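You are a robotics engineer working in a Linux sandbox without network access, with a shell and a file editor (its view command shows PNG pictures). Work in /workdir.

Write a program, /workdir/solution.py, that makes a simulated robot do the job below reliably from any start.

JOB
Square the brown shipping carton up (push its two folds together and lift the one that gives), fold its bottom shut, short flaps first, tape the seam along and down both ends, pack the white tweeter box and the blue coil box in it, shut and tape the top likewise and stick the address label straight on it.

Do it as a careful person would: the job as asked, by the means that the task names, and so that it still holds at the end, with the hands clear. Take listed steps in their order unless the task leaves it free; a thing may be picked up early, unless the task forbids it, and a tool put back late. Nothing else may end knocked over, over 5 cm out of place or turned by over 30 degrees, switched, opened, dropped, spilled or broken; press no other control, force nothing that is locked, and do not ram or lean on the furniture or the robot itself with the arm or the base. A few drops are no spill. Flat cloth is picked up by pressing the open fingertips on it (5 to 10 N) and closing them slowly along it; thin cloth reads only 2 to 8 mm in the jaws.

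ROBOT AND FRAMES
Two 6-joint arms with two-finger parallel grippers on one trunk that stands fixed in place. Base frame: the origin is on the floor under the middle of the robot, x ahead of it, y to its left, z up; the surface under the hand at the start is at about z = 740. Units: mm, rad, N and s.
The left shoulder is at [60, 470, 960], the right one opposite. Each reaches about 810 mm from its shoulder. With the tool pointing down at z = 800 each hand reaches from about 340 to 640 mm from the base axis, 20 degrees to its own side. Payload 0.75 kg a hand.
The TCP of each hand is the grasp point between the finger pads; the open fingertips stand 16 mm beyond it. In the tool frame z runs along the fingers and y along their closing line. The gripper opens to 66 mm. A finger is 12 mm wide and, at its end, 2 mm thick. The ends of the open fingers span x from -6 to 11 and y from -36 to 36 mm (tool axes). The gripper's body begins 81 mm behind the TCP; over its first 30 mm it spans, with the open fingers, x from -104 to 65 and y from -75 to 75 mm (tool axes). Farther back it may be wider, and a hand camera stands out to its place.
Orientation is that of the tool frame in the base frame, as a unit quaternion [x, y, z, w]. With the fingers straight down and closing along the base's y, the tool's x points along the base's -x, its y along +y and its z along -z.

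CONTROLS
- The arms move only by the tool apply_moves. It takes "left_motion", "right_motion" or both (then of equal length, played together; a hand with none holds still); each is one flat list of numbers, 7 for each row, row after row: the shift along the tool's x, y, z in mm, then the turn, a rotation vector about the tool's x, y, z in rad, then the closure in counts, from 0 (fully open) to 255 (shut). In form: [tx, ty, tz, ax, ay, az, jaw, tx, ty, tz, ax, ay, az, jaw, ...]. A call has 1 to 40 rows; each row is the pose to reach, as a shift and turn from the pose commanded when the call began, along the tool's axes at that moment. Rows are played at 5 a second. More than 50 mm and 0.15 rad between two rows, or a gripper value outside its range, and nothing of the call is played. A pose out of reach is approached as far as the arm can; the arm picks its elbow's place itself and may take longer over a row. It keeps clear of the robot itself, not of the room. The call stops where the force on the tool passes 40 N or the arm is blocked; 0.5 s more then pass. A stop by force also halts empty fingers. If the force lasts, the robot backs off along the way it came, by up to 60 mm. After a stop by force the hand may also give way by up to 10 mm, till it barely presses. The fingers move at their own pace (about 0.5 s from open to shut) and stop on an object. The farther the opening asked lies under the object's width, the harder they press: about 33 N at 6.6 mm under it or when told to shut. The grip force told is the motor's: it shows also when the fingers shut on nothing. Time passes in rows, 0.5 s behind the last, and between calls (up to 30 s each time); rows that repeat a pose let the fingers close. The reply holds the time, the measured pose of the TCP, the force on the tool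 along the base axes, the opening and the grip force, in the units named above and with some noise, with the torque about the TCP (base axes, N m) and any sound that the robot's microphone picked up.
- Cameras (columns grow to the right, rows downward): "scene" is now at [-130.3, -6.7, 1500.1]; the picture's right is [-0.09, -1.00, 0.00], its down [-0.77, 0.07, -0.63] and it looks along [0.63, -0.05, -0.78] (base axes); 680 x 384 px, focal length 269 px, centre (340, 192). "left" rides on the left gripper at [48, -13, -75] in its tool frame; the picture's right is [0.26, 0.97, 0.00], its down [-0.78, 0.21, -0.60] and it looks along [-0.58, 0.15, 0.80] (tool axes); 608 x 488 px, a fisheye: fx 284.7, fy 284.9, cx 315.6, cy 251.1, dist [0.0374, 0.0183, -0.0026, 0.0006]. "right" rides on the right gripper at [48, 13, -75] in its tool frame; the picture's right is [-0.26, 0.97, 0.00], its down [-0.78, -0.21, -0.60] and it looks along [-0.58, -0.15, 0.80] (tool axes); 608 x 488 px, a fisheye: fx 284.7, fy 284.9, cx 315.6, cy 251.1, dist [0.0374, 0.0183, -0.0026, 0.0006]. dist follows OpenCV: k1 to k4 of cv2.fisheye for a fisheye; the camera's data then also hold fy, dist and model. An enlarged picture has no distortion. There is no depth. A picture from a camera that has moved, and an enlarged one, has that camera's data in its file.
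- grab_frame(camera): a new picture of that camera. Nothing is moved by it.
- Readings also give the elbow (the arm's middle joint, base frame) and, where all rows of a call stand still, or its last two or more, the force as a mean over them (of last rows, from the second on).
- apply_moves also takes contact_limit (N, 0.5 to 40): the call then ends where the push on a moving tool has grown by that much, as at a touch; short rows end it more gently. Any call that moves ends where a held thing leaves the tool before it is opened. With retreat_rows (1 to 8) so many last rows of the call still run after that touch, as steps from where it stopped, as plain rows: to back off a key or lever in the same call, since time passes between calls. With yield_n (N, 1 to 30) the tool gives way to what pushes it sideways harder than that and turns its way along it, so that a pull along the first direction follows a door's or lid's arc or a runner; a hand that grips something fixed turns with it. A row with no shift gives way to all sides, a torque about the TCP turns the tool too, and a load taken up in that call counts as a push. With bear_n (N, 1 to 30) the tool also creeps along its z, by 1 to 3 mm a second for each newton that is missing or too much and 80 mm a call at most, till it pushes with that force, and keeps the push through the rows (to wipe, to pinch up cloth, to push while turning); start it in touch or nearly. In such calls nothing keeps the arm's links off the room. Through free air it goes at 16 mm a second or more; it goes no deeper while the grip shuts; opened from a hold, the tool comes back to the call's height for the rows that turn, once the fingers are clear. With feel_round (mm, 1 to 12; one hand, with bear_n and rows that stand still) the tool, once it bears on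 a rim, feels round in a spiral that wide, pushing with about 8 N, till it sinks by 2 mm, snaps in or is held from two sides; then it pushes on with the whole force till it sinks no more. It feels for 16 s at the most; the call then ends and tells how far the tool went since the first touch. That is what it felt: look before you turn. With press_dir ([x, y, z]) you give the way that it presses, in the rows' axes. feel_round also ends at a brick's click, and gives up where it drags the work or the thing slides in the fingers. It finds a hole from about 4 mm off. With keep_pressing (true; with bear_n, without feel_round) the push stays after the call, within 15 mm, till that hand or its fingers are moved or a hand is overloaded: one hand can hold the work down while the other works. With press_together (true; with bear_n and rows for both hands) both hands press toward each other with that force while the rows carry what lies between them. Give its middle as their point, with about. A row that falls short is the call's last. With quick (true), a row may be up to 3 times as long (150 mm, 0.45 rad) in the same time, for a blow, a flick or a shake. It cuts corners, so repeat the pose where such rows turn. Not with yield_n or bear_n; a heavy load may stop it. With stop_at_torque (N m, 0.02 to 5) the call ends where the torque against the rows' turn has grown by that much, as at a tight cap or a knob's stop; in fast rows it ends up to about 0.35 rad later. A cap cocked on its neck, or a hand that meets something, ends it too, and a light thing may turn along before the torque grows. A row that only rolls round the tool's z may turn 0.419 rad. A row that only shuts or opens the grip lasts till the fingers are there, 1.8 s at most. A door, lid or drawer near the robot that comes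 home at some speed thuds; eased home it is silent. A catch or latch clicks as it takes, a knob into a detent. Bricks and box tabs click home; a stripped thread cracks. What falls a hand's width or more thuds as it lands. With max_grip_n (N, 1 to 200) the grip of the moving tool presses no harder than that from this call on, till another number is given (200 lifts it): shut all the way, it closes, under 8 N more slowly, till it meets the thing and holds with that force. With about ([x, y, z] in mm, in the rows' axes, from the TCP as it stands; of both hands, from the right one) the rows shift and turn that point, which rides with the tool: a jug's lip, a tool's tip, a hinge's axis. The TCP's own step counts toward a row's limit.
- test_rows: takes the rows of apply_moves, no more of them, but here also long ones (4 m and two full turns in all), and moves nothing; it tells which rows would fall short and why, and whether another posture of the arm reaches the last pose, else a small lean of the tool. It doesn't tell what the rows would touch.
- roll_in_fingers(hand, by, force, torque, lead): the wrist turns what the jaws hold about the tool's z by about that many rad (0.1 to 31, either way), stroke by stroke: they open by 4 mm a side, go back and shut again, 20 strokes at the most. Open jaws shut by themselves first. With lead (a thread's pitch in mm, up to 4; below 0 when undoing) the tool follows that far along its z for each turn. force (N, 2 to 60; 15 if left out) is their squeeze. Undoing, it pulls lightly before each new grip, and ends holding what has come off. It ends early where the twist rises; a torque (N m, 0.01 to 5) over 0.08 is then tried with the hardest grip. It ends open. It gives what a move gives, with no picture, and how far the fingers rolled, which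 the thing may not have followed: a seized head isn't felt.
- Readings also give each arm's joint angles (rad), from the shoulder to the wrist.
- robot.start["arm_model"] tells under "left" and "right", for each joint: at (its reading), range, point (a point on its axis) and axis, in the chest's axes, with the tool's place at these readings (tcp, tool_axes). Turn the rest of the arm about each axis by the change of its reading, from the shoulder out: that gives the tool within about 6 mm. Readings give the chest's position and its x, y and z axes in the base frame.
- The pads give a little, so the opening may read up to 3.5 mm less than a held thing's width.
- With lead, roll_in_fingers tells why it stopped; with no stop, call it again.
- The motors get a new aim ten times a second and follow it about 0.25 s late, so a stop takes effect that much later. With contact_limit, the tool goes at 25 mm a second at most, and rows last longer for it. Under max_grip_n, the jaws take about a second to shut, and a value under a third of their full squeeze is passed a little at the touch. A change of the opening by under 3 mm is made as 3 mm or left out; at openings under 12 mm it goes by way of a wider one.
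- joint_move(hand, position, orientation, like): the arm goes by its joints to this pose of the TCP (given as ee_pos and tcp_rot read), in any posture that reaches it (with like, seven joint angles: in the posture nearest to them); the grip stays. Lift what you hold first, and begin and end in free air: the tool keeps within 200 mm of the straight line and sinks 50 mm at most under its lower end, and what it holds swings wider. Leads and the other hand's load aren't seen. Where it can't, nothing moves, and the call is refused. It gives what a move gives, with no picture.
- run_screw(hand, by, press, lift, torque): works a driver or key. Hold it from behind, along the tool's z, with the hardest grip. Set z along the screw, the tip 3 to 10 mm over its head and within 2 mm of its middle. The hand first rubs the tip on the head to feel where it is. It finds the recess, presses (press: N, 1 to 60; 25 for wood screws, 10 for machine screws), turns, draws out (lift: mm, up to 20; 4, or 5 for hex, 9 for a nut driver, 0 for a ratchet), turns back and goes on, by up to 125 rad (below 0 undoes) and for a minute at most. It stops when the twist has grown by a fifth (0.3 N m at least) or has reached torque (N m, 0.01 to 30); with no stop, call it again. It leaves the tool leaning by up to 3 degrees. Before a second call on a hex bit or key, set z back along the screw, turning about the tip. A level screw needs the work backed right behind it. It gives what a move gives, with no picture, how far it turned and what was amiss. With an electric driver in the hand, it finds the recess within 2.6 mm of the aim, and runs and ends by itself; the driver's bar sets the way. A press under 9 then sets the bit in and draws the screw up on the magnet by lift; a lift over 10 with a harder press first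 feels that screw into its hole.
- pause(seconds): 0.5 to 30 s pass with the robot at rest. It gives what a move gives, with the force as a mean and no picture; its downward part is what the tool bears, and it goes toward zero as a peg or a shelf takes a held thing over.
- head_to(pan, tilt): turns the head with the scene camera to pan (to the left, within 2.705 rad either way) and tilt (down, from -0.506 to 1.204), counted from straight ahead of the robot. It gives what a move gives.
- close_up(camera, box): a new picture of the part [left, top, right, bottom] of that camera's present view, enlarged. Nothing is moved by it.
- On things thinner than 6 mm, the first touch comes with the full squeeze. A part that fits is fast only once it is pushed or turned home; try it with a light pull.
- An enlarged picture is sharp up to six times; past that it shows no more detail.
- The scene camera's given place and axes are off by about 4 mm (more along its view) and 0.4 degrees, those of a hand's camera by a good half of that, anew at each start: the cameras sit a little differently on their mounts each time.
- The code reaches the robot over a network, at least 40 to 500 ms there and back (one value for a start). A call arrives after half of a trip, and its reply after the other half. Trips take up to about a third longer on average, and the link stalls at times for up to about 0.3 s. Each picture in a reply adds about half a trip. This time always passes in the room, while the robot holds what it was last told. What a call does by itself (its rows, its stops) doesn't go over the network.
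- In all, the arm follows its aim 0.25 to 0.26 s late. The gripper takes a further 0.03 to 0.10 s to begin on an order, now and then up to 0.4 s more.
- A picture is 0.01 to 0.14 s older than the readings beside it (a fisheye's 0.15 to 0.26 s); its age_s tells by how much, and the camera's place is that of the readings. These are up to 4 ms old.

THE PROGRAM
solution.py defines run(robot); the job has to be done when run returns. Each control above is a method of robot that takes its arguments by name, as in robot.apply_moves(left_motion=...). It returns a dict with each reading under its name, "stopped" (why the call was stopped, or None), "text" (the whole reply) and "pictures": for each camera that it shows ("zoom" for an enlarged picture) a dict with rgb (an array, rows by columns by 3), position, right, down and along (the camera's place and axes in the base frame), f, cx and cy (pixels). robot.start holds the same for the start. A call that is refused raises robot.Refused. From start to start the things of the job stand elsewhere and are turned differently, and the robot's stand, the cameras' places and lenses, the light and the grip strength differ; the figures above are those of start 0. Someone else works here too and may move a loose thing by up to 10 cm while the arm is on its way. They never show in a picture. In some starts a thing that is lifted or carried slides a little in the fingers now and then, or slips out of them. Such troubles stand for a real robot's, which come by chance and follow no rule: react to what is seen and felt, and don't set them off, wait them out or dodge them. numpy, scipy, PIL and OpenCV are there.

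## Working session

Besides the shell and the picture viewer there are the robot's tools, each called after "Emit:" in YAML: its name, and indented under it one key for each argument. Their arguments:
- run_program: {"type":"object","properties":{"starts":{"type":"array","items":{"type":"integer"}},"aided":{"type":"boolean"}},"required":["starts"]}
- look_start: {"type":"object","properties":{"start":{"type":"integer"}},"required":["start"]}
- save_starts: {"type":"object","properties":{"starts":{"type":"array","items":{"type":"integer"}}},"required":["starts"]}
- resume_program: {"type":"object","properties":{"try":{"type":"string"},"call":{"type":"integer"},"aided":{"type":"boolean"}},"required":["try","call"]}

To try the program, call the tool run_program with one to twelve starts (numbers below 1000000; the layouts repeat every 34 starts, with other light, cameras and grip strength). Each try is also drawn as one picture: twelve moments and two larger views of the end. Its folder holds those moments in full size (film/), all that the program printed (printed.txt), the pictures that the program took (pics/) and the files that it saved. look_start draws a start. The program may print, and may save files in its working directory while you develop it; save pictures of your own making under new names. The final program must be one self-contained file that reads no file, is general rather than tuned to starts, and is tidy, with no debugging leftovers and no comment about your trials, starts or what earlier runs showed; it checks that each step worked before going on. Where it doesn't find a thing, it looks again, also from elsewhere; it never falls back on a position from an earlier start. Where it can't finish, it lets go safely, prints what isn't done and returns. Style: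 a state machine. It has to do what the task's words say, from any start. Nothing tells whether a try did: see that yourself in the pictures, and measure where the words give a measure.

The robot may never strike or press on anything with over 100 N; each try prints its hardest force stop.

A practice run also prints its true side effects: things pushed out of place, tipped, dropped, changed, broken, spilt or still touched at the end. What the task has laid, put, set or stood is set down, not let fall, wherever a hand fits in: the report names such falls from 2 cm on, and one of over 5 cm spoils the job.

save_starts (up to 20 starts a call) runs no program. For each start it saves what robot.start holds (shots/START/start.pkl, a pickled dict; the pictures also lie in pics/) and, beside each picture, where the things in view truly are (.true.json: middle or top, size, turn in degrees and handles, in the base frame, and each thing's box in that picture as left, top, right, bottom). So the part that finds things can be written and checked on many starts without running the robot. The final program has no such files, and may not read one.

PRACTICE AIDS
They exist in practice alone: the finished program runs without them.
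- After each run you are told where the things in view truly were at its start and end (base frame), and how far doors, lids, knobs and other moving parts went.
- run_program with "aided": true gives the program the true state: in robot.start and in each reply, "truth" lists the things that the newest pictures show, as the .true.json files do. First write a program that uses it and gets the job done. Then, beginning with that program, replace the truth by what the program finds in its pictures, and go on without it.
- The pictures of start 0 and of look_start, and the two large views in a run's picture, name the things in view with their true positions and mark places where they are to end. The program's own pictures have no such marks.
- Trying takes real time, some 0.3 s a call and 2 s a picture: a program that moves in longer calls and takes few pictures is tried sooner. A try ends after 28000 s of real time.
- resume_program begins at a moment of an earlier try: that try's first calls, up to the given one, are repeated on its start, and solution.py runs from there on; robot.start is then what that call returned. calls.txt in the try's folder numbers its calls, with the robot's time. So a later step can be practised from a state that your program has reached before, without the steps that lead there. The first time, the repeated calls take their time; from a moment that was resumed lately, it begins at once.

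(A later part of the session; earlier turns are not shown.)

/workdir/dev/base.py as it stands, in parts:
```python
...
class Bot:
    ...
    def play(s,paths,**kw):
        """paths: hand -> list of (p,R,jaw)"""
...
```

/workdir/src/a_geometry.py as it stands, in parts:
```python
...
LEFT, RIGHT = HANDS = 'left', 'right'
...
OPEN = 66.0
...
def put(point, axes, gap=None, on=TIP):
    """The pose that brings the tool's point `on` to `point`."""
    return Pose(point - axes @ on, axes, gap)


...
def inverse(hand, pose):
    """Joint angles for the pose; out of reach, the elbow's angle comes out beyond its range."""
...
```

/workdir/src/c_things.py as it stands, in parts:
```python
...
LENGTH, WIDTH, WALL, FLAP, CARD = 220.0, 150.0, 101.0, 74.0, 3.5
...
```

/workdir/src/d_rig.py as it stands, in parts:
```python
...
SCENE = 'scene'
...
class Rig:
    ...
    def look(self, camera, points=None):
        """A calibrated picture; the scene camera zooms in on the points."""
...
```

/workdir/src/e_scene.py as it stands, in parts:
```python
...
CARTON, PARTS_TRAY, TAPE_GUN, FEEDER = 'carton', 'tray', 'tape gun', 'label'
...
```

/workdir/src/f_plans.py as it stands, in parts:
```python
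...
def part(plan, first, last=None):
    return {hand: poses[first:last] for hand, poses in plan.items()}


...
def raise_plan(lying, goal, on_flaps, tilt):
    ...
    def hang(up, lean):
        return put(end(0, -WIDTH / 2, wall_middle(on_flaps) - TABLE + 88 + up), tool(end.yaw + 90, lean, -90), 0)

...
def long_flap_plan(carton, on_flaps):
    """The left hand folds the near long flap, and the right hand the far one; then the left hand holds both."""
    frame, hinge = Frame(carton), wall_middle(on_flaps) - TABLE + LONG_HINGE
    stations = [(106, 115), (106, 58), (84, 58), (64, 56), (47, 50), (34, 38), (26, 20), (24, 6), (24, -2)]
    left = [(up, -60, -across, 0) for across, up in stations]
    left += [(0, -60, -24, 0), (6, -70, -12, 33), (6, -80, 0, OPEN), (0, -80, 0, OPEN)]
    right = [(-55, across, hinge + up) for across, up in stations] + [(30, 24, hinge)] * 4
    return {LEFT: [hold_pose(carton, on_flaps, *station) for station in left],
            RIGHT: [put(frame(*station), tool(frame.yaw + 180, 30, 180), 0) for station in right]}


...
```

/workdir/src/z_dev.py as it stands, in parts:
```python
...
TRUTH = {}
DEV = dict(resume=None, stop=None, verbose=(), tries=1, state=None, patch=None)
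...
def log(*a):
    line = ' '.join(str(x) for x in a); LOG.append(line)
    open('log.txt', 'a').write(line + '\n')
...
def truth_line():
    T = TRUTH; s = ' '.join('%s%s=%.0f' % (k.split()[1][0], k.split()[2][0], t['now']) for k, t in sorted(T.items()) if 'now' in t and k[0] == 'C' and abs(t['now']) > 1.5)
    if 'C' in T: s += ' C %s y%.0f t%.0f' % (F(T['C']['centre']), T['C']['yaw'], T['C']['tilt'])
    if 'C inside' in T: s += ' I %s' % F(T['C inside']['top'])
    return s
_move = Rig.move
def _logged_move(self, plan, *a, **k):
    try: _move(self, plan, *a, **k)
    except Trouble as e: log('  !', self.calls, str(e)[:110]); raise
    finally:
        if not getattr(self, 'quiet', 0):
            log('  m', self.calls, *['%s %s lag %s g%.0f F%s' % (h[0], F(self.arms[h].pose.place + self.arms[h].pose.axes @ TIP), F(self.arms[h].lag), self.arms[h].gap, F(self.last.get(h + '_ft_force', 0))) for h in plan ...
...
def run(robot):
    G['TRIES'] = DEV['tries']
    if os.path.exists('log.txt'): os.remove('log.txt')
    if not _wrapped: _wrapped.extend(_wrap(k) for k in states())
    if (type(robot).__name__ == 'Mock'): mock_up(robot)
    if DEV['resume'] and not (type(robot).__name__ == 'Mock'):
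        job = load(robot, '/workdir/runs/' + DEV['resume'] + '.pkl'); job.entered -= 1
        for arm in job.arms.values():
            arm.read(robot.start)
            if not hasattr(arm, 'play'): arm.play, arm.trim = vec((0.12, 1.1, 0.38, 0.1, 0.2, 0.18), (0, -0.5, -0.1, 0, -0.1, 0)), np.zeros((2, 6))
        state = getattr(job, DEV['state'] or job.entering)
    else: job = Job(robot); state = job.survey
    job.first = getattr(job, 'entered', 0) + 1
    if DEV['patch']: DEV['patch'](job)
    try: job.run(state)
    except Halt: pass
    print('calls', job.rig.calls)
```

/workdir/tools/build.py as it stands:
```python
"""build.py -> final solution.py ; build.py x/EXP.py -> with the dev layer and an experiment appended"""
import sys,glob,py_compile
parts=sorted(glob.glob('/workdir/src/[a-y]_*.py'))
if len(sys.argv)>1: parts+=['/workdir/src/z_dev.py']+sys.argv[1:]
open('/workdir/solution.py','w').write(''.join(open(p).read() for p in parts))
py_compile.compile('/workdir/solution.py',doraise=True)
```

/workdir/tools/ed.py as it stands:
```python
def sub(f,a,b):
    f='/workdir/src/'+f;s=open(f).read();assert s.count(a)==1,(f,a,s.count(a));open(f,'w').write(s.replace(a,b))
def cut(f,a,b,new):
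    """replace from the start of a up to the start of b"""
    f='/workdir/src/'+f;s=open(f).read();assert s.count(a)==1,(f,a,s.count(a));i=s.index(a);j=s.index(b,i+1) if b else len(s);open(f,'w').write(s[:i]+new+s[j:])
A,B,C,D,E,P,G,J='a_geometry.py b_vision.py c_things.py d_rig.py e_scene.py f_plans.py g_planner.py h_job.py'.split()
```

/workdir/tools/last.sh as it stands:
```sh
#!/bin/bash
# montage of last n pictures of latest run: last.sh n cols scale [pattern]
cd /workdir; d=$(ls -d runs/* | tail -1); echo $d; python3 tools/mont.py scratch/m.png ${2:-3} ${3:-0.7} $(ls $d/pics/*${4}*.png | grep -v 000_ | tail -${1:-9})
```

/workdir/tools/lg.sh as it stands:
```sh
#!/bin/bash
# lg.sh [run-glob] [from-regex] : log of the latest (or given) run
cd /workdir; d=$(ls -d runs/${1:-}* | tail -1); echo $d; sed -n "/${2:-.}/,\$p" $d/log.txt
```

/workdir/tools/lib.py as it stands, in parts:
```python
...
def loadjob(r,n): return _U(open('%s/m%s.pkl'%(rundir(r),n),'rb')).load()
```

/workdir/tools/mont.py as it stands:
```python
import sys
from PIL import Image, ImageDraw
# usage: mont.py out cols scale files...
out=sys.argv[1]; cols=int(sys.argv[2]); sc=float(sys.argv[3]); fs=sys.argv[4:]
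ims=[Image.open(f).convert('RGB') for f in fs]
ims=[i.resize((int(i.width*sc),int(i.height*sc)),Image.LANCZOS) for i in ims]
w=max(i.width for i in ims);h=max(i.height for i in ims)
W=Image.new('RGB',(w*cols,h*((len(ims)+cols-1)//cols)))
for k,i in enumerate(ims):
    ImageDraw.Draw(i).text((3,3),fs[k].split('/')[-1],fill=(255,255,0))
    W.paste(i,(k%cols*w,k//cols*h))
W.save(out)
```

Emit:
resume_program:
  try: "086_start27"
  call: 124
  aided: true

```text
start 27: the program ran to its end; ended at 455 s after 58 calls; force stops 1, the hardest at 40 N; side effects: ship carton back bottom is still touched; picture: runs/087_start27/film.png
truly, at the start (base frame, mm): brown shipping carton middle [383.0, -249.0, 742.0], turned -73.0 degrees; white tweeter box middle [339.0, 22.0, 769.0], turned 93.0 degrees; brown shipping carton inside top [340.0, -262.0, 818.0], turned -73.0 degrees; blue coil box middle [330.0, 111.0, 765.0], turned 97.0 degrees; address label middle [507.0, 14.0, 815.0], turned -123.0 degrees; orange parts tray middle [335.0, 66.0, 746.0], turned 95.0 degrees; label feeder middle [529.0, -1.0, 777.0], turned -123.0 degrees; brown shipping carton back wall middle [427.0, -392.0, 751.0], turned to 178.0 degrees (shut 90.0, open 0.0); brown shipping carton back top flap middle [512.0, -365.0, 751.0], turned to 0.0 degrees (shut 90.0, open 0.0); brown shipping carton back bottom flap middle [343.0, -418.0, 751.0], turned to 0.0 degrees (shut 90.0, open 0.0); brown shipping carton left top flap middle [453.0, -190.0, 748.0], turned to 0.0 degrees (shut 90.0, open 0.0); brown shipping carton left wall middle [372.0, -215.0, 748.0], turned to 2.0 degrees (shut 90.0, open 0.0); brown shipping carton front top flap middle [467.0, -222.0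, 742.0], turned to 0.0 degrees (shut 90.0, open 0.0); brown shipping carton front bottom flap middle [298.0, -275.0, 742.0], turned to 0.0 degrees (shut 90.0, open 0.0); red tape gun middle [460.0, -595.0, 769.0], turned 10.0 degrees; brown shipping carton left bottom flap middle [291.0, -241.0, 748.0], turned to 0.0 degrees (shut 90.0, open 0.0)
truly, at the end (base frame, mm): brown shipping carton middle [294.0, -592.0, 916.0], turned -180.0 degrees; white tweeter box middle [336.0, 62.0, 769.0], turned 93.0 degrees; brown shipping carton inside top [298.0, -660.0, 972.0], turned -180.0 degrees; blue coil box middle [329.0, 152.0, 765.0], turned 97.0 degrees; address label middle [507.0, 14.0, 815.0], turned -123.0 degrees; brown shipping carton back bottom flap middle [290.0, -736.0, 1030.0], turned to -11.7 degrees (shut 90.0, open 0.0); brown shipping carton back wall middle [284.0, -743.0, 942.0], turned to 94.5 degrees (shut 90.0, open 0.0); brown shipping carton right bottom flap middle [183.0, -653.0, 1020.0], turned to 0.0 degrees (shut 90.0, open 0.0); brown shipping carton left bottom flap middle [406.0, -653.0, 1005.0], turned to -0.0 degrees (shut 90.0, open 0.0); brown shipping carton front bottom flap middle [300.0, -576.0, 1003.0], turned to -1.5 degrees (shut 90.0, open 0.0); brown shipping carton right wall middle [177.0, -668.0, 936.0], turned to 85.5 degrees (shut 90.0, open 0.0); brown shipping carton left wall middle [401.0, -667.0, 921.0], turned to 85.5 degrees (shut 90.0, open 0.0); brown shipping carton back top flap middle [278.0, -758.0, 854.0], turned to 0.0 degrees (shut 90.0, open 0.0); brown shipping carton right top flap middle [172.0, -682.0, 853.0], turned to 0.0 degrees (shut 90.0, open 0.0); brown shipping carton left top flap middle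 [394.0, -681.0, 838.0], turned to 0.7 degrees (shut 90.0, open 0.0); brown shipping carton front top flap middle [288.0, -606.0, 828.0], turned to -1.0 degrees (shut 90.0, open 0.0)
truly, parts that move: brown shipping carton back wall turns from 90 (shut) to 0 (open) degrees: 178 at the start, 45 to 178 on the way, 94.5 at the end; brown shipping carton back top flap turns from 90 (shut) to 0 (open) degrees: 0 at the start, 0 to 0 on the way, 0 at the end; brown shipping carton back bottom flap turns from 90 (shut) to 0 (open) degrees: 0 at the start, -32.4 to 0 on the way, -11.7 at the end; brown shipping carton left top flap turns from 90 (shut) to 0 (open) degrees: 0 at the start, 0 to 0.7 on the way, 0.7 at the end; brown shipping carton left wall turns from 90 (shut) to 0 (open) degrees: 2 at the start, 2 to 135 on the way, 85.5 at the end; brown shipping carton front top flap turns from 90 (shut) to 0 (open) degrees: 0 at the start, -1 to 2.2 on the way, -1 at the end; brown shipping carton front bottom flap turns from 90 (shut) to 0 (open) degrees: 0 at the start, -1.5 to 1.1 on the way, -1.5 at the end; brown shipping carton left bottom flap turns from 90 (shut) to 0 (open) degrees: 0 at the start, 0 to 0 on the way, -0 at the end
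push_open 124 | overbend 158 | stand_up 168 | stand_up: stopped in row 2 (right hand): the force on the tool passed its limit at 40 N (the readings are from after the stop); the commanded pose is now the measured one
Not done: shut the bottom, pack the boxes, shut the top, stick the label on, put the tray back.
calls 182
```

```bash
cd /workdir; tools/lg.sh
```

```text
runs/087_start27
STATE push_open 124 t=0
  see 125 carton 353,-316,-86 0.71/63 bw=178 lw=2 rw=2 C 340,-244,742 y-85 t0 I 296,-247,818
  m 126 l 339,-107,829 lag 0,-0,-1 g0 F10,-19,-6
  m 127 r 366,-477,839 lag 1,1,1 g66 F-11,3,0
  see 130 carton 354,-315,-85 0.73/183 bw=178 lw=2 rw=2 C 340,-244,742 y-85 t0 I 296,-247,818
  m 131 l 341,-121,747 lag 1,0,-2 g0 F-10,18,7 r 367,-475,759 lag 2,2,2 g66 F3,-1,6
  m 132 l 342,-123,748 lag 2,-2,-1 g0 F11,-18,-7 r 366,-476,757 lag 1,1,0 g66 F5,0,5
  m 133 l 339,-121,747 lag -1,-0,-2 g0 F10,-17,-11
  m 134 l 339,-121,749 lag -1,0,0 g0 F13,-20,-10
  adv 138 12.0 l 340,-121,740 lag 0,-0,3
  adv 142 12.0 r 364,-477,748 lag -1,0,3
  m 143 r 361,-477,750 lag -3,1,-5 g66 F8,-4,-9
  m 144 r 363,-477,754 lag -2,0,-0 g66 F5,-2,-9
  m 145 r 363,-476,754 lag -1,1,-1 g66 F4,-2,-7
  m 146 r 364,-476,755 lag -1,1,-0 g66 F3,-1,-7
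  m 147 r 368,-467,756 lag 4,-2,1 g66 F12,-4,-7
  adv 155 24.0 r 371,-459,757 lag 9,-17,2
  m 156 r 369,-454,786 lag 7,-19,4 g66 F2,-24,-5
  m 157 r 358,-325,901 lag 4,-4,0 g66 F-11,-8,3
  see 158 carton 351,-233,-86,85 0.99/93 bw=95 lw=85 rw=85 C 344,-234,743 y-86 t1 I 300,-238,820
STATE overbend 158 t=0
  adv 160 6.0 r 360,-325,902 lag 5,-4,7
  m 161 l 341,-110,746 lag 2,1,1 g0 F13,-20,-8
  m 162 l 240,229,1023 lag -0,-1,-1 g0 F6,-10,2
  m 163 r 352,-207,860 lag 6,-0,3 g66 F-12,-10,9
  m 167 r 358,-317,971 lag 1,1,0 g66 F-1,1,-10
  see 168 carton 355,-229,-86,93 0.98/130 bw=87 lw=93 rw=93 C 349,-232,742 y-86 t0 I 304,-235,818
STATE stand_up 168 t=0
  see 169 carton 355,-229,-86,93 0.99/133 bw=87 lw=93 rw=93 C 349,-232,742 y-86 t0 I 304,-235,818
  m 170 r 223,-235,964 lag 3,0,1 g66 F-0,10,-0
  see 172 carton 356,-230,-86,93 0.89/134 bw=87 lw=93 rw=93 C 349,-232,742 y-86 t0 I 304,-235,818
  m 173 r 216,-237,894 lag 3,-0,1 g66 F-0,3,7
  m 174 r 214,-237,893 lag 1,-0,-0 g66 F1,1,5
  m 175 r 269,-234,892 lag 2,-1,-1 g66 F-4,-11,1
  m 176 r 265,-231,918 lag 1,2,2 g3 F3,-1,-7
  m 177 r 265,-179,1014 lag 14,0,21 g4 F22,11,26
  ! 179 stopped in row 2 (right hand): the force on the tool passed its limit at 40 N (the readings are from after the
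  m 180 l 239,230,1023 lag -0,0,-1 g0 F-7,9,-5
  m 182 r 294,-738,1032 lag -6,2,-12 g2 F-7,12,-9
```

```bash
cd /workdir/tools; python3 - <<'E'
from ed import *
sub(P,"return put(end(0, -WIDTH / 2, wall_middle","return put(end(0, WIDTH / 2, wall_middle")
E
cd ..; cat > x/a.py <<'E'
DEV.update(resume='087_start27/m168', stop=['tape'])
E
python3 tools/build.py x/a.py && timeout 300 python3 tools/mock.py 27
```

```text
survey 0 | make_room 6 | lay_out 16 | push_open 23 | overbend 37 | stand_up 45 | fold_short 57 | fold_long 67 | tape 77 | calls 77
mock 27 calls 77 rows 872 pics 1
```

Emit:
resume_program:
  try: "087_start27"
  call: 168
  aided: true

```text
start 27: the program ran to its end; ended at 541 s after 60 calls; force stops 0; side effects: ship carton front bottom is still touched; picture: runs/088_start27/film.png
truly, at the start (base frame, mm): brown shipping carton middle [383.0, -249.0, 742.0], turned -73.0 degrees; white tweeter box middle [339.0, 22.0, 769.0], turned 93.0 degrees; brown shipping carton inside top [340.0, -262.0, 818.0], turned -73.0 degrees; blue coil box middle [330.0, 111.0, 765.0], turned 97.0 degrees; address label middle [507.0, 14.0, 815.0], turned -123.0 degrees; orange parts tray middle [335.0, 66.0, 746.0], turned 95.0 degrees; label feeder middle [529.0, -1.0, 777.0], turned -123.0 degrees; brown shipping carton back wall middle [427.0, -392.0, 751.0], turned to 178.0 degrees (shut 90.0, open 0.0); brown shipping carton back top flap middle [512.0, -365.0, 751.0], turned to 0.0 degrees (shut 90.0, open 0.0); brown shipping carton back bottom flap middle [343.0, -418.0, 751.0], turned to 0.0 degrees (shut 90.0, open 0.0); brown shipping carton left top flap middle [453.0, -190.0, 748.0], turned to 0.0 degrees (shut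 90.0, open 0.0); brown shipping carton left wall middle [372.0, -215.0, 748.0], turned to 2.0 degrees (shut 90.0, open 0.0); brown shipping carton front top flap middle [467.0, -222.0, 742.0], turned to 0.0 degrees (shut 90.0, open 0.0); brown shipping carton front bottom flap middle [298.0, -275.0, 742.0], turned to 0.0 degrees (shut 90.0, open 0.0); red tape gun middle [460.0, -595.0, 769.0], turned 10.0 degrees; brown shipping carton left bottom flap middle [291.0, -241.0, 748.0], turned to 0.0 degrees (shut 90.0, open 0.0)
truly, at the end (base frame, mm): brown shipping carton middle [255.0, -141.0, 866.0], turned -114.0 degrees; white tweeter box middle [336.0, 62.0, 769.0], turned 93.0 degrees; brown shipping carton inside top [325.0, -173.0, 911.0], turned -114.0 degrees; blue coil box middle [329.0, 152.0, 765.0], turned 97.0 degrees; address label middle [507.0, 14.0, 815.0], turned -123.0 degrees; brown shipping carton left bottom flap middle [353.0, -108.0, 913.0], turned to 89.7 degrees (shut 90.0, open 0.0); brown shipping carton front bottom flap middle [290.0, -157.0, 917.0], turned to 89.7 degrees (shut 90.0, open 0.0); brown shipping carton left wall middle [370.0, -74.0, 866.0], turned to 87.4 degrees (shut 90.0, open 0.0); brown shipping carton back bottom flap middle [366.0, -199.0, 942.0], turned to 49.5 degrees (shut 90.0, open 0.0); brown shipping carton right bottom flap middle [295.0, -244.0, 913.0], turned to 89.7 degrees (shut 90.0, open 0.0); brown shipping carton back wall middle [392.0, -211.0, 866.0], turned to 92.6 degrees (shut 90.0, open 0.0); brown shipping carton left top flap middle [370.0, -74.0, 781.0], turned to -0.0 degrees (shut 90.0, open 0.0); brown shipping carton right wall middle [277.0, -278.0, 866.0], turned to 87.4 degrees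 (shut 90.0, open 0.0); brown shipping carton front top flap middle [254.0, -140.0, 778.0], turned to -2.8 degrees (shut 90.0, open 0.0); brown shipping carton back top flap middle [390.0, -210.0, 778.0], turned to 3.3 degrees (shut 90.0, open 0.0); brown shipping carton right top flap middle [277.0, -278.0, 782.0], turned to 0.0 degrees (shut 90.0, open 0.0)
truly, parts that move: brown shipping carton back wall turns from 90 (shut) to 0 (open) degrees: 178 at the start, 45 to 178 on the way, 92.6 at the end; brown shipping carton back top flap turns from 90 (shut) to 0 (open) degrees: 0 at the start, -0.1 to 5.3 on the way, 3.3 at the end; brown shipping carton back bottom flap turns from 90 (shut) to 0 (open) degrees: 0 at the start, -32.6 to 90 on the way, 49.5 at the end; brown shipping carton left top flap turns from 90 (shut) to 0 (open) degrees: 0 at the start, 0 to 0 on the way, -0 at the end; brown shipping carton left wall turns from 90 (shut) to 0 (open) degrees: 2 at the start, 2 to 135 on the way, 87.4 at the end; brown shipping carton front top flap turns from 90 (shut) to 0 (open) degrees: 0 at the start, -2.8 to 2.6 on the way, -2.8 at the end; brown shipping carton front bottom flap turns from 90 (shut) to 0 (open) degrees: 0 at the start, 0 to 89.7 on the way, 89.7 at the end; brown shipping carton left bottom flap turns from 90 (shut) to 0 (open) degrees: 0 at the start, 0 to 161.3 on the way, 89.7 at the end
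stand_up 168 | fold_short 192 | fold_long 207 | tape 228 | calls 228
```

```bash
cd /workdir; tools/lg.sh
```

```text
runs/088_start27
STATE stand_up 168 t=0
  see 169 carton 355,-229,-86,93 0.99/130 bw=87 lw=93 rw=93 C 349,-232,742 y-86 t0 I 304,-235,818
  m 170 r 223,-235,964 lag 3,1,1 g66 F1,7,-2
  see 172 carton 356,-230,-86,93 0.89/129 bw=87 lw=93 rw=93 C 349,-232,742 y-86 t0 I 304,-235,818
  m 173 r 217,-238,894 lag 4,-1,1 g66 F0,3,7
  m 174 r 213,-236,893 lag 1,1,-0 g66 F2,2,4
  m 175 r 270,-235,892 lag 2,-2,-1 g66 F-4,-11,2
  m 176 r 265,-230,917 lag 1,3,2 g3 F2,-2,-8
  m 177 r 398,-174,993 lag -2,6,-1 g2 F19,14,4
  adv 188 44 r 400,-174,957 lag -0,6,7
  m 189 r 398,-175,949 lag -2,6,-1 g30 F2,2,6
  m 190 r 397,-175,1028 lag -2,6,3 g30 F-15,-12,-10
  m 192 r 302,-739,1043 lag 2,1,-1 g30 F10,-12,6
STATE fold_short 192 t=466
  see 193 carton 320,-169,-89,90,1,-0,-2,-12 0.98/160 bb=-10 bw=90 ft=2 lw=90 rw=90 C 237,-171,866 y-89 t90 I 313,-171,911
  see 194 carton 319,-169,-89,90,2,-0,-3,-13 0.98/160 bb=-10 lw=90 C 237,-171,866 y-89 t90 I 313,-171,911
  m 195 l 334,-5,1017 lag -1,-0,-2 g66 F-9,14,-5
  m 196 r 340,-335,1028 lag 2,1,0 g66 F9,3,4
  see 199 carton 319,-168,-89,90,-1,-0,-2,-13 0.99/341 bb=-10 bw=90 ft=2 lw=90 rw=90 C 237,-171,866 y-89 t90 I 313,-171,911
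  m 200 l 335,-13,954 lag 1,-1,-0 g66 F2,-2,6 r 339,-327,964 lag 2,-0,1 g66 F1,-0,8
  m 201 r 337,-325,961 lag -1,1,-2 g66 F11,2,2
  m 202 r 337,-326,963 lag -1,1,-1 g66 F10,6,2
  m 203 l 337,-74,871 lag 1,-2,5 g66 F11,-23,-1 r 338,-266,877 lag 1,1,2 g66 F2,3,9
  m 204 l 336,-70,868 lag 2,1,-3 g31 F12,-19,1 r 337,-268,876 lag 2,-1,1 g31 F6,4,0
  ! 205 stopped in row 5 (right hand): the held thing left the tool; the commanded pose is now the measured one
  m 205 l 334,-62,866 lag 0,0,0 g21 F-4,3,-0 r 334,-271,878 lag 0,0,0 g20 F1,2,1
  m 206 l 338,-73,876 lag 2,-2,7 g66 F-3,9,2 r 337,-268,877 lag 0,0,-0 g66 F-10,-6,0
  m 207 l 336,-73,1014 lag 0,1,5 g66 F2,-6,-5 r 336,-267,1015 lag -0,-1,-3 g66 F-0,2,-10
STATE fold_long 207 t=500
  see 208 carton 317,-168,-90,88,90,90,2,-13 0.98/91 bb=-10 bw=93 lb=97 lw=87 rb=98 rw=87 C 235,-167,866 y-90 t90 I 311,-167,911
  m 209 l 212,-107,1037 lag 1,0,4 g0 F7,-19,2
  m 210 r 424,-114,1030 lag 1,-0,-3 g0 F-8,-3,-1
  see 213 carton 317,-169,-89,87,91,90,0,-13 0.81/199 bb=-10 bw=93 lb=97 lw=87 rb=98 rw=87 C 235,-167,866 y-90 t90 I 311,-167,911
  m 214 l 212,-109,981 lag 0,-0,5 g0 F2,-4,6 r 425,-116,975 lag 1,-1,-1 g0 F4,2,7
  m 215 l 212,-108,974 lag -0,1,-2 g0 F-1,5,3 r 425,-116,974 lag 1,-0,-2 g0 F12,6,-3
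  m 216 l 211,-108,974 lag -1,0,-2 g0 F-6,15,-3 r 423,-115,978 lag -0,0,2 g0 F7,3,-4
  m 217 l 212,-108,975 lag -0,0,-1 g0 F-8,18,-4 r 424,-114,978 lag 0,1,2 g0 F4,1,6
  m 218 l 292,-116,932 lag -2,-7,16 g0 F-1,-4,10 r 345,-114,921 lag 3,0,5 g0 F4,0,11
  m 219 r 342,-194,924 lag 0,5,6 g0 F10,10,2
  m 220 l 311,-95,940 lag -7,-5,15 g65 F7,-19,0
  adv 227 21.0 l 316,-96,920 lag -2,-6,17
  m 228 r 341,-229,1006 lag -1,0,-2 g0 F-0,1,-10
STATE tape 228 t=541
```

```bash
cd /workdir; ls runs/088_start27/film | tr '\n' ' '; cat dev/e21.py | head -50; grep -n "def held\|def longs\|hold" dev/e33.py dev/base.py | head
```

```text
00_252s.png 01_267s.png 02_282s.png 03_317s.png 04_348s.png 05_378s.png 06_409s.png 07_433s.png 08_456s.png 09_507s.png 10_534s.png 11_541s.png def run(robot):
    b=Bot(robot,'031_start27/s4');L,R='left','right'
    c,u,v=frame(b);C=V(*c[:2],917.5)
    RL=tool(azim(u),40,0);RR=tool(azim(-u),30,180)
    def PL(a,z,uu=-50,j=255): return (C+u*uu-v*(76-a)+Z*(z+2)-RL[:,2]*16,RL,j)
    def PR(a,z,uu=-45): return (C+u*uu+v*(76-a)+Z*(z+2)-RR[:,2]*16,RR,255)
    def both(seq,step=6): b.play({L:b.line(L,[PL(*s) for s in seq],step=step),R:b.line(R,[PR(*s) for s in seq],step=step)})
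    b.jm(L,PL(-30,150,-100)[0],RL)
    b.play({R:b.line(R,[PR(-30,130)])},max_grip_n=200)
    both([(-30,100),(-30,58)],15);b.rep(L);b.rep(R);box(b)
    for s in ((-8,58),(12,56),(29,50),(42,38),(50,20),(52,6),(52,-4)):
        both([s]);box(b)
    b.rep(L);b.rep(R)
    b.go(R,PR(52,-3,30)[0],step=10);box(b)
    b.play({L:b.line(L,[PL(52,5),PL(64,6,-58,128),PL(76,6,-65,0),PL(76,6,-65,0),PL(76,-6,-65,0)],step=6)});box(b);b.rep(L)
    b.go(R,PR(52,100,60)[0],step=15);box(b);b.rep(L)
    b.v=dict(c=c,u=u,v=v);b.mark('held')
dev/base.py:259:def hold(b,c,u,top):
```

View /workdir/runs/088_start27/film.png

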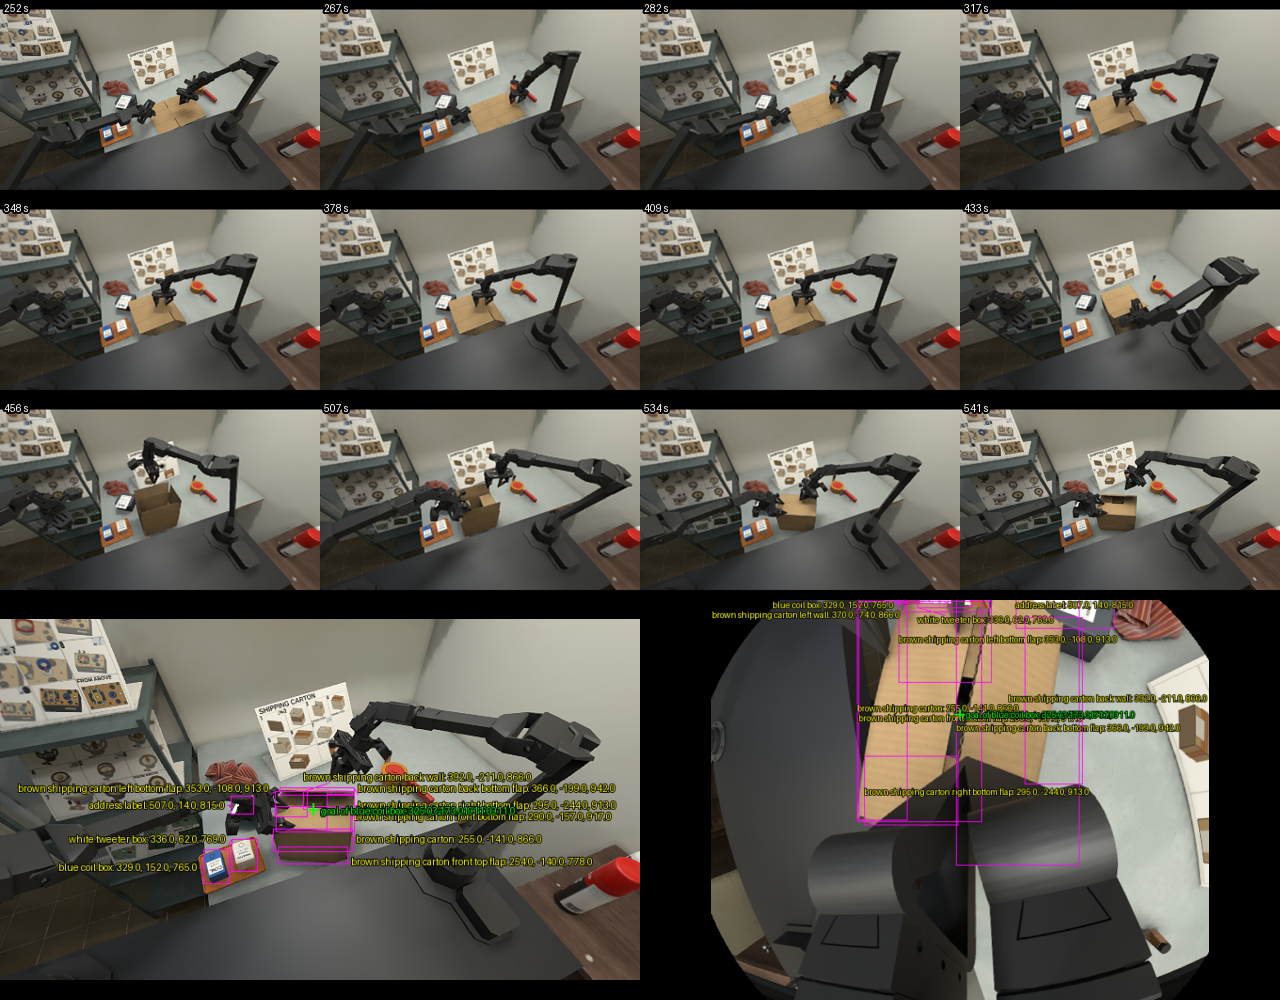

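```bash
cd /workdir/tools; python3 - <<'E'
from lib import *
np.set_printoptions(precision=2)
for n in (192,207,228):
  j=loadjob('088',n)
  for h,a in j.arms.items():
    print(n,h,'q',np.degrees(a.joints),'meas-sent',np.degrees(a.joints-inverse(h,a.sent)),'slack',a.slack);print('   trim',a.trim.ravel(),'play',a.play.ravel())
  print(j.rig.last)
E
```

```text
192 left q [ 52.88 -12.32 106.68   1.72  85.49   2.29] meas-sent [ 0.11  0.    0.01 -0.08 -0.08  0.08] slack [-1. -1.  1. -1.  1. -1.]
   trim [0. 0. 0. 0. 0. 0. 0. 0. 0. 0. 0. 0.] play [ 0.14  1.12  0.38  0.13  0.22  0.2  -0.06 -0.56 -0.1   0.09 -0.04 -0.06]
192 right q [-49.39   0.29  90.01   2.58  91.62 -48.3 ] meas-sent [ 0.02  1.65 -0.67  0.78  0.76  0.04] slack [-1. -1.  1. -1. -1.  1.]
   trim [0. 0. 0. 0. 0. 0. 0. 0. 0. 0. 0. 0.] play [ 0.16  1.16  0.4   0.13  0.21  0.2   0.07 -0.66  0.07 -0.08 -0.27 -0.04]
{'clock': 465.8, 'left_ft_force': [0.5, -0.2, -0.4], 'left_mean force': [-0.19, -0.44, 0.31], 'left_grasp_force': 25.7, 'right_ft_force': [10.5, -11.6, 6.3], 'right_mean force': [10.98, -11.53, 6.31], 'right_grasp_force': 0.0}
207 left q [61.88 29.11 59.3   4.98 61.42 58.79] meas-sent [ 0.2   1.46  0.46 -0.13 -0.06  0.2 ] slack [-1. -1. -1. -1.  1.  1.]
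   trim [0. 0. 0. 0. 0. 0. 0. 0. 0. 0. 0. 0.] play [ 0.13  1.12  0.39  0.12  0.22  0.2  -0.08 -0.57 -0.13  0.07 -0.03 -0.07]
207 right q [ 33.29 -14.5  113.22   5.5   66.18  31.  ] meas-sent [ 0.05  0.97  0.89  0.01 -0.49 -0.03] slack [-1. -1. -1. -1.  1.  1.]
   trim [0. 0. 0. 0. 0. 0. 0. 0. 0. 0. 0. 0.] play [ 0.13  1.19  0.43  0.17  0.2   0.18  0.   -0.72  0.14  0.   -0.23 -0.08]
{'clock': 499.8, 'left_ft_force': [1.9, -5.8, -4.8], 'left_mean force': [-0.31, -0.51, -7.86], 'left_grasp_force': 0.1, 'right_ft_force': [-0.3, 1.6, -9.9], 'right_mean force': [-0.13, 1.01, -9.47], 'right_grasp_force': 0.2}
228 left q [ 58.38  32.09  77.52  36.73  38.5  125.48] meas-sent [ 0.43 -1.9  -0.69  0.68 -0.03 -0.29] slack [-1.  1.  1.  1. -1. -1.]
   trim [-0.09  0.25 -0.06  0.19  0.25  0.08 -0.09  0.25 -0.4   0.19  0.43 -0.08] play [ 0.13  1.08  0.39  0.14  0.19  0.21 -0.08 -0.48 -0.15  0.12  0.03 -0.05]
228 right q [ 24.52  -8.31 112.59  31.51  66.   105.2 ] meas-sent [ 0.12  1.    0.89  0.21 -0.65 -0.29] slack [-1. -1. -1. -1.  1.  1.]
   trim [-0.1  -0.08 -0.12  0.06 -0.13 -0.28  0.05 -0.03  0.02  0.06  0.02 -0.03] play [ 0.13  1.17  0.44  0.17  0.21  0.21  0.   -0.76  0.1  -0.   -0.19 -0.02]
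{'clock': 541.2, 'left_ft_force': [-0.2, -0.2, 13.8], 'left_mean force': [-0.42, -0.7, 13.06], 'left_grasp_force': 0.2, 'right_ft_force': [-0.5, 1.0, -10.3], 'right_mean force': [-0.81, 0.97, -9.6], 'right_grasp_force': 25.8}
```

```bash
cd /workdir/tools; python3 - <<'E'
from ed import *
sub('z_dev.py',"""def _logged_move(self, plan, *a, **k):
    try: _move(self, plan, *a, **k)
""","""def peek(rig):
    TRUTH.clear(); c = JOB[0].things[CARTON]; rig.look(SCENE, c.corners + Z * 20); log('     T', rig.calls, truth_line())
JOB = []
def _logged_move(self, plan, *a, **k):
    n = len(next(iter(plan.values())))
    if DEV.get('trace') and n > 1 and not a and type(self.robot).__name__ != 'Mock':
        for i in range(n): _logged_move(self, part(plan, i, i + 1), **k); peek(self)
        return
    try: _move(self, plan, *a, **k)
""")
sub('z_dev.py',"    job.first = ","    JOB[:] = [job]\n    job.first = ")
cut(P,"    stations = [(106, 115), (106, 58)","    return {LEFT: [hold_pose","""    stations = [(12, 106, 115), (12, 106, 58), (12, 84, 58), (10, 64, 56), (4, 47, 50), (0, 34, 38), (0, 26, 20), (0, 24, 6), (0, 24, -2)]
    left = [(up, -58 + ahead, -across, 0) for ahead, across, up in stations]
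    left += [(0, -60, -24, 0), (6, -70, -12, 33), (6, -80, 0, OPEN), (0, -80, 0, OPEN)]
    right = [(-58 - ahead, across, hinge + up) for ahead, across, up in stations] + [(30, 24, hinge)] * 4
""")
E
cd ..; cat > x/a.py <<'E'
DEV.update(resume='088_start27/m207', stop=['tape'], trace=True)
E
python3 tools/build.py x/a.py && timeout 300 python3 tools/mock.py 27
```

```text
survey 0 | make_room 6 | lay_out 16 | push_open 23 | overbend 37 | stand_up 45 | fold_short 57 | fold_long 67 | tape 77 | calls 77
mock 27 calls 77 rows 873 pics 1
```

Emit:
resume_program:
  try: "088_start27"
  call: 207
  aided: true

```text
start 27: the program ran to its end; ended at 551 s after 37 calls; force stops 0; side effects: ship carton back bottom is still touched; ship carton front bottom is still touched; picture: runs/089_start27/film.png
truly, at the start (base frame, mm): brown shipping carton middle [383.0, -249.0, 742.0], turned -73.0 degrees; white tweeter box middle [339.0, 22.0, 769.0], turned 93.0 degrees; brown shipping carton inside top [340.0, -262.0, 818.0], turned -73.0 degrees; blue coil box middle [330.0, 111.0, 765.0], turned 97.0 degrees; address label middle [507.0, 14.0, 815.0], turned -123.0 degrees; orange parts tray middle [335.0, 66.0, 746.0], turned 95.0 degrees; label feeder middle [529.0, -1.0, 777.0], turned -123.0 degrees; brown shipping carton back wall middle [427.0, -392.0, 751.0], turned to 178.0 degrees (shut 90.0, open 0.0); brown shipping carton back top flap middle [512.0, -365.0, 751.0], turned to 0.0 degrees (shut 90.0, open 0.0); brown shipping carton back bottom flap middle [343.0, -418.0, 751.0], turned to 0.0 degrees (shut 90.0, open 0.0); brown shipping carton left top flap middle [453.0, -190.0, 748.0], turned to 0.0 degrees (shut 90.0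, open 0.0); brown shipping carton left wall middle [372.0, -215.0, 748.0], turned to 2.0 degrees (shut 90.0, open 0.0); brown shipping carton front top flap middle [467.0, -222.0, 742.0], turned to 0.0 degrees (shut 90.0, open 0.0); brown shipping carton front bottom flap middle [298.0, -275.0, 742.0], turned to 0.0 degrees (shut 90.0, open 0.0); red tape gun middle [460.0, -595.0, 769.0], turned 10.0 degrees; brown shipping carton left bottom flap middle [291.0, -241.0, 748.0], turned to 0.0 degrees (shut 90.0, open 0.0)
truly, at the end (base frame, mm): brown shipping carton middle [241.0, -150.0, 866.0], turned -106.0 degrees; white tweeter box middle [336.0, 62.0, 769.0], turned 93.0 degrees; brown shipping carton inside top [314.0, -171.0, 911.0], turned -106.0 degrees; blue coil box middle [329.0, 152.0, 765.0], turned 97.0 degrees; address label middle [507.0, 14.0, 815.0], turned -123.0 degrees; brown shipping carton left bottom flap middle [332.0, -103.0, 914.0], turned to 89.3 degrees (shut 90.0, open 0.0); brown shipping carton left wall middle [345.0, -67.0, 866.0], turned to 87.4 degrees (shut 90.0, open 0.0); brown shipping carton front bottom flap middle [276.0, -160.0, 927.0], turned to 74.5 degrees (shut 90.0, open 0.0); brown shipping carton back bottom flap middle [350.0, -188.0, 920.0], turned to 85.0 degrees (shut 90.0, open 0.0); brown shipping carton right bottom flap middle [294.0, -245.0, 914.0], turned to 89.6 degrees (shut 90.0, open 0.0); brown shipping carton back wall middle [386.0, -199.0, 866.0], turned to 92.6 degrees (shut 90.0, open 0.0); brown shipping carton left top flap middle [345.0, -67.0, 782.0], turned to -0.0 degrees (shut 90.0, open 0.0); brown shipping carton right wall middle [282.0, -281.0, 866.0], turned to 87.4 degrees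 (shut 90.0, open 0.0); brown shipping carton front top flap middle [240.0, -149.0, 778.0], turned to -0.9 degrees (shut 90.0, open 0.0); brown shipping carton back top flap middle [385.0, -198.0, 778.0], turned to 1.6 degrees (shut 90.0, open 0.0); brown shipping carton right top flap middle [282.0, -281.0, 782.0], turned to 0.0 degrees (shut 90.0, open 0.0)
truly, parts that move: brown shipping carton back wall turns from 90 (shut) to 0 (open) degrees: 178 at the start, 85.8 to 178 on the way, 92.6 at the end; brown shipping carton back top flap turns from 90 (shut) to 0 (open) degrees: 0 at the start, -0.1 to 2.8 on the way, 1.6 at the end; brown shipping carton back bottom flap turns from 90 (shut) to 0 (open) degrees: 0 at the start, -32.6 to 90.2 on the way, 85 at the end; brown shipping carton left top flap turns from 90 (shut) to 0 (open) degrees: 0 at the start, 0 to 0 on the way, -0 at the end; brown shipping carton left wall turns from 90 (shut) to 0 (open) degrees: 2 at the start, 2 to 94.2 on the way, 87.4 at the end; brown shipping carton front top flap turns from 90 (shut) to 0 (open) degrees: 0 at the start, -1.4 to 1.4 on the way, -0.9 at the end; brown shipping carton front bottom flap turns from 90 (shut) to 0 (open) degrees: 0 at the start, 0 to 83.2 on the way, 74.5 at the end; brown shipping carton left bottom flap turns from 90 (shut) to 0 (open) degrees: 0 at the start, 0 to 161.3 on the way, 89.3 at the end
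fold_long 207 | tape 244 | calls 244
```

```bash
cd /workdir; tools/lg.sh; tools/last.sh 10 4 0.48 zoom
```

```text
runs/089_start27
STATE fold_long 207 t=500
  see 208 carton 317,-168,-90,88,90,90,2,-13 0.98/94 bb=-10 bw=93 lb=97 lw=87 rb=98 rw=87 C 235,-167,866 y-90 t90 I 311,-167,911
  m 209 l 212,-121,1037 lag 0,1,4 g0 F8,-21,4
  m 210 r 425,-99,1031 lag 1,-0,-2 g0 F-14,-10,-6
  see 213 carton 317,-169,-89,87,90,90,0,-13 0.87/213 bb=-10 bw=93 lb=97 lw=87 rb=98 rw=87 C 235,-167,866 y-90 t90 I 311,-167,911
  m 214 l 212,-123,981 lag 0,-0,5 g0 F1,-3,7 r 423,-100,975 lag -0,0,-1 g0 F2,3,7
  m 215 l 210,-124,978 lag -1,-1,2 g0 F1,-3,4
  m 216 l 210,-122,973 lag -1,1,-3 g0 F-7,19,-4
  m 217 l 212,-123,979 lag 1,-0,3 g0 F1,-6,-6 r 423,-100,973 lag -1,-0,-3 g0 F-15,-9,-5
  m 218 l 228,-124,978 lag -5,-1,2 g0 F-11,20,-2 r 406,-101,979 lag 4,-2,3 g0 F19,11,3
     T 219 bb=-4 bw=92 fb=6 lb=89 lw=88 rb=86 rw=88 C 230,-169,866 y-90 t90 I 306,-169,911
  m 220 l 244,-124,979 lag -9,-3,5 g0 F-14,17,-3 r 387,-104,977 lag 5,-2,3 g0 F19,10,3
     T 221 bb=16 bw=92 fb=12 lb=89 lw=88 rb=86 rw=88 C 235,-169,866 y-91 t90 I 312,-171,911
  m 222 l 259,-121,976 lag -11,-6,8 g0 F-5,-3,7 r 372,-109,974 lag 7,-2,5 g0 F19,11,5
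     T 223 bb=26 bw=92 fb=22 lb=89 lw=88 rb=87 rw=88 C 230,-162,866 y-97 t90 I 306,-172,911
  m 224 l 270,-119,967 lag -14,-7,11 g0 F-4,-7,10 r 358,-111,966 lag 7,0,10 g0 F18,11,7
     T 225 bb=38 bw=92 fb=35 lb=89 lw=88 rb=88 rw=88 C 226,-161,866 y-98 t90 I 302,-172,911
  m 226 l 286,-117,951 lag -5,-6,12 g0 F-0,-6,11 r 347,-110,945 lag 3,1,6 g0 F5,2,12
     T 227 bb=65 bt=2 bw=92 fb=57 lb=89 lw=88 rb=89 rw=88 C 229,-161,866 y-98 t90 I 305,-172,911
  m 228 l 291,-117,938 lag -2,-5,13 g0 F-1,-4,10 r 344,-111,929 lag 2,1,5 g0 F3,0,12
     T 229 bb=82 bt=3 bw=92 fb=71 lb=89 lw=88 rb=89 rw=88 C 230,-161,867 y-98 t90 I 306,-172,911
  m 230 l 294,-116,930 lag 0,-5,14 g0 F2,-7,12 r 343,-110,920 lag 1,1,4 g0 F2,0,12
     T 231 bb=90 bt=3 bw=92 fb=80 lb=90 lw=88 rb=90 rw=88 C 231,-161,867 y-98 t90 I 307,-171,911
  m 232 r 343,-195,926 lag 2,4,8 g0 F12,12,2
  m 233 l 293,-114,927 lag -0,-5,8 g0 F10,-21,2
     T 234 bb=84 bt=2 bw=93 fb=83 lb=90 lw=87 rb=90 rw=87 C 230,-161,866 y-98 t90 I 306,-171,911
  m 235 l 301,-104,935 lag -4,-5,11 g33 F7,-19,0
     T 236 bb=84 bt=2 bw=93 fb=77 lb=90 lw=87 rb=90 rw=87 C 236,-155,866 y-102 t90 I 311,-172,911
  m 237 l 313,-93,935 lag -5,-3,11 g66 F8,-19,1
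     T 238 bb=85 bw=93 fb=50 lb=90 lw=87 rb=90 rw=87 C 240,-149,866 y-106 t90 I 314,-170,911
  adv 243 15.0 l 317,-94,926 lag -1,-4,17
  m 244 r 342,-231,1007 lag 1,-2,-1 g0 F-1,0,-10
STATE tape 244 t=551
runs/089_start27
```

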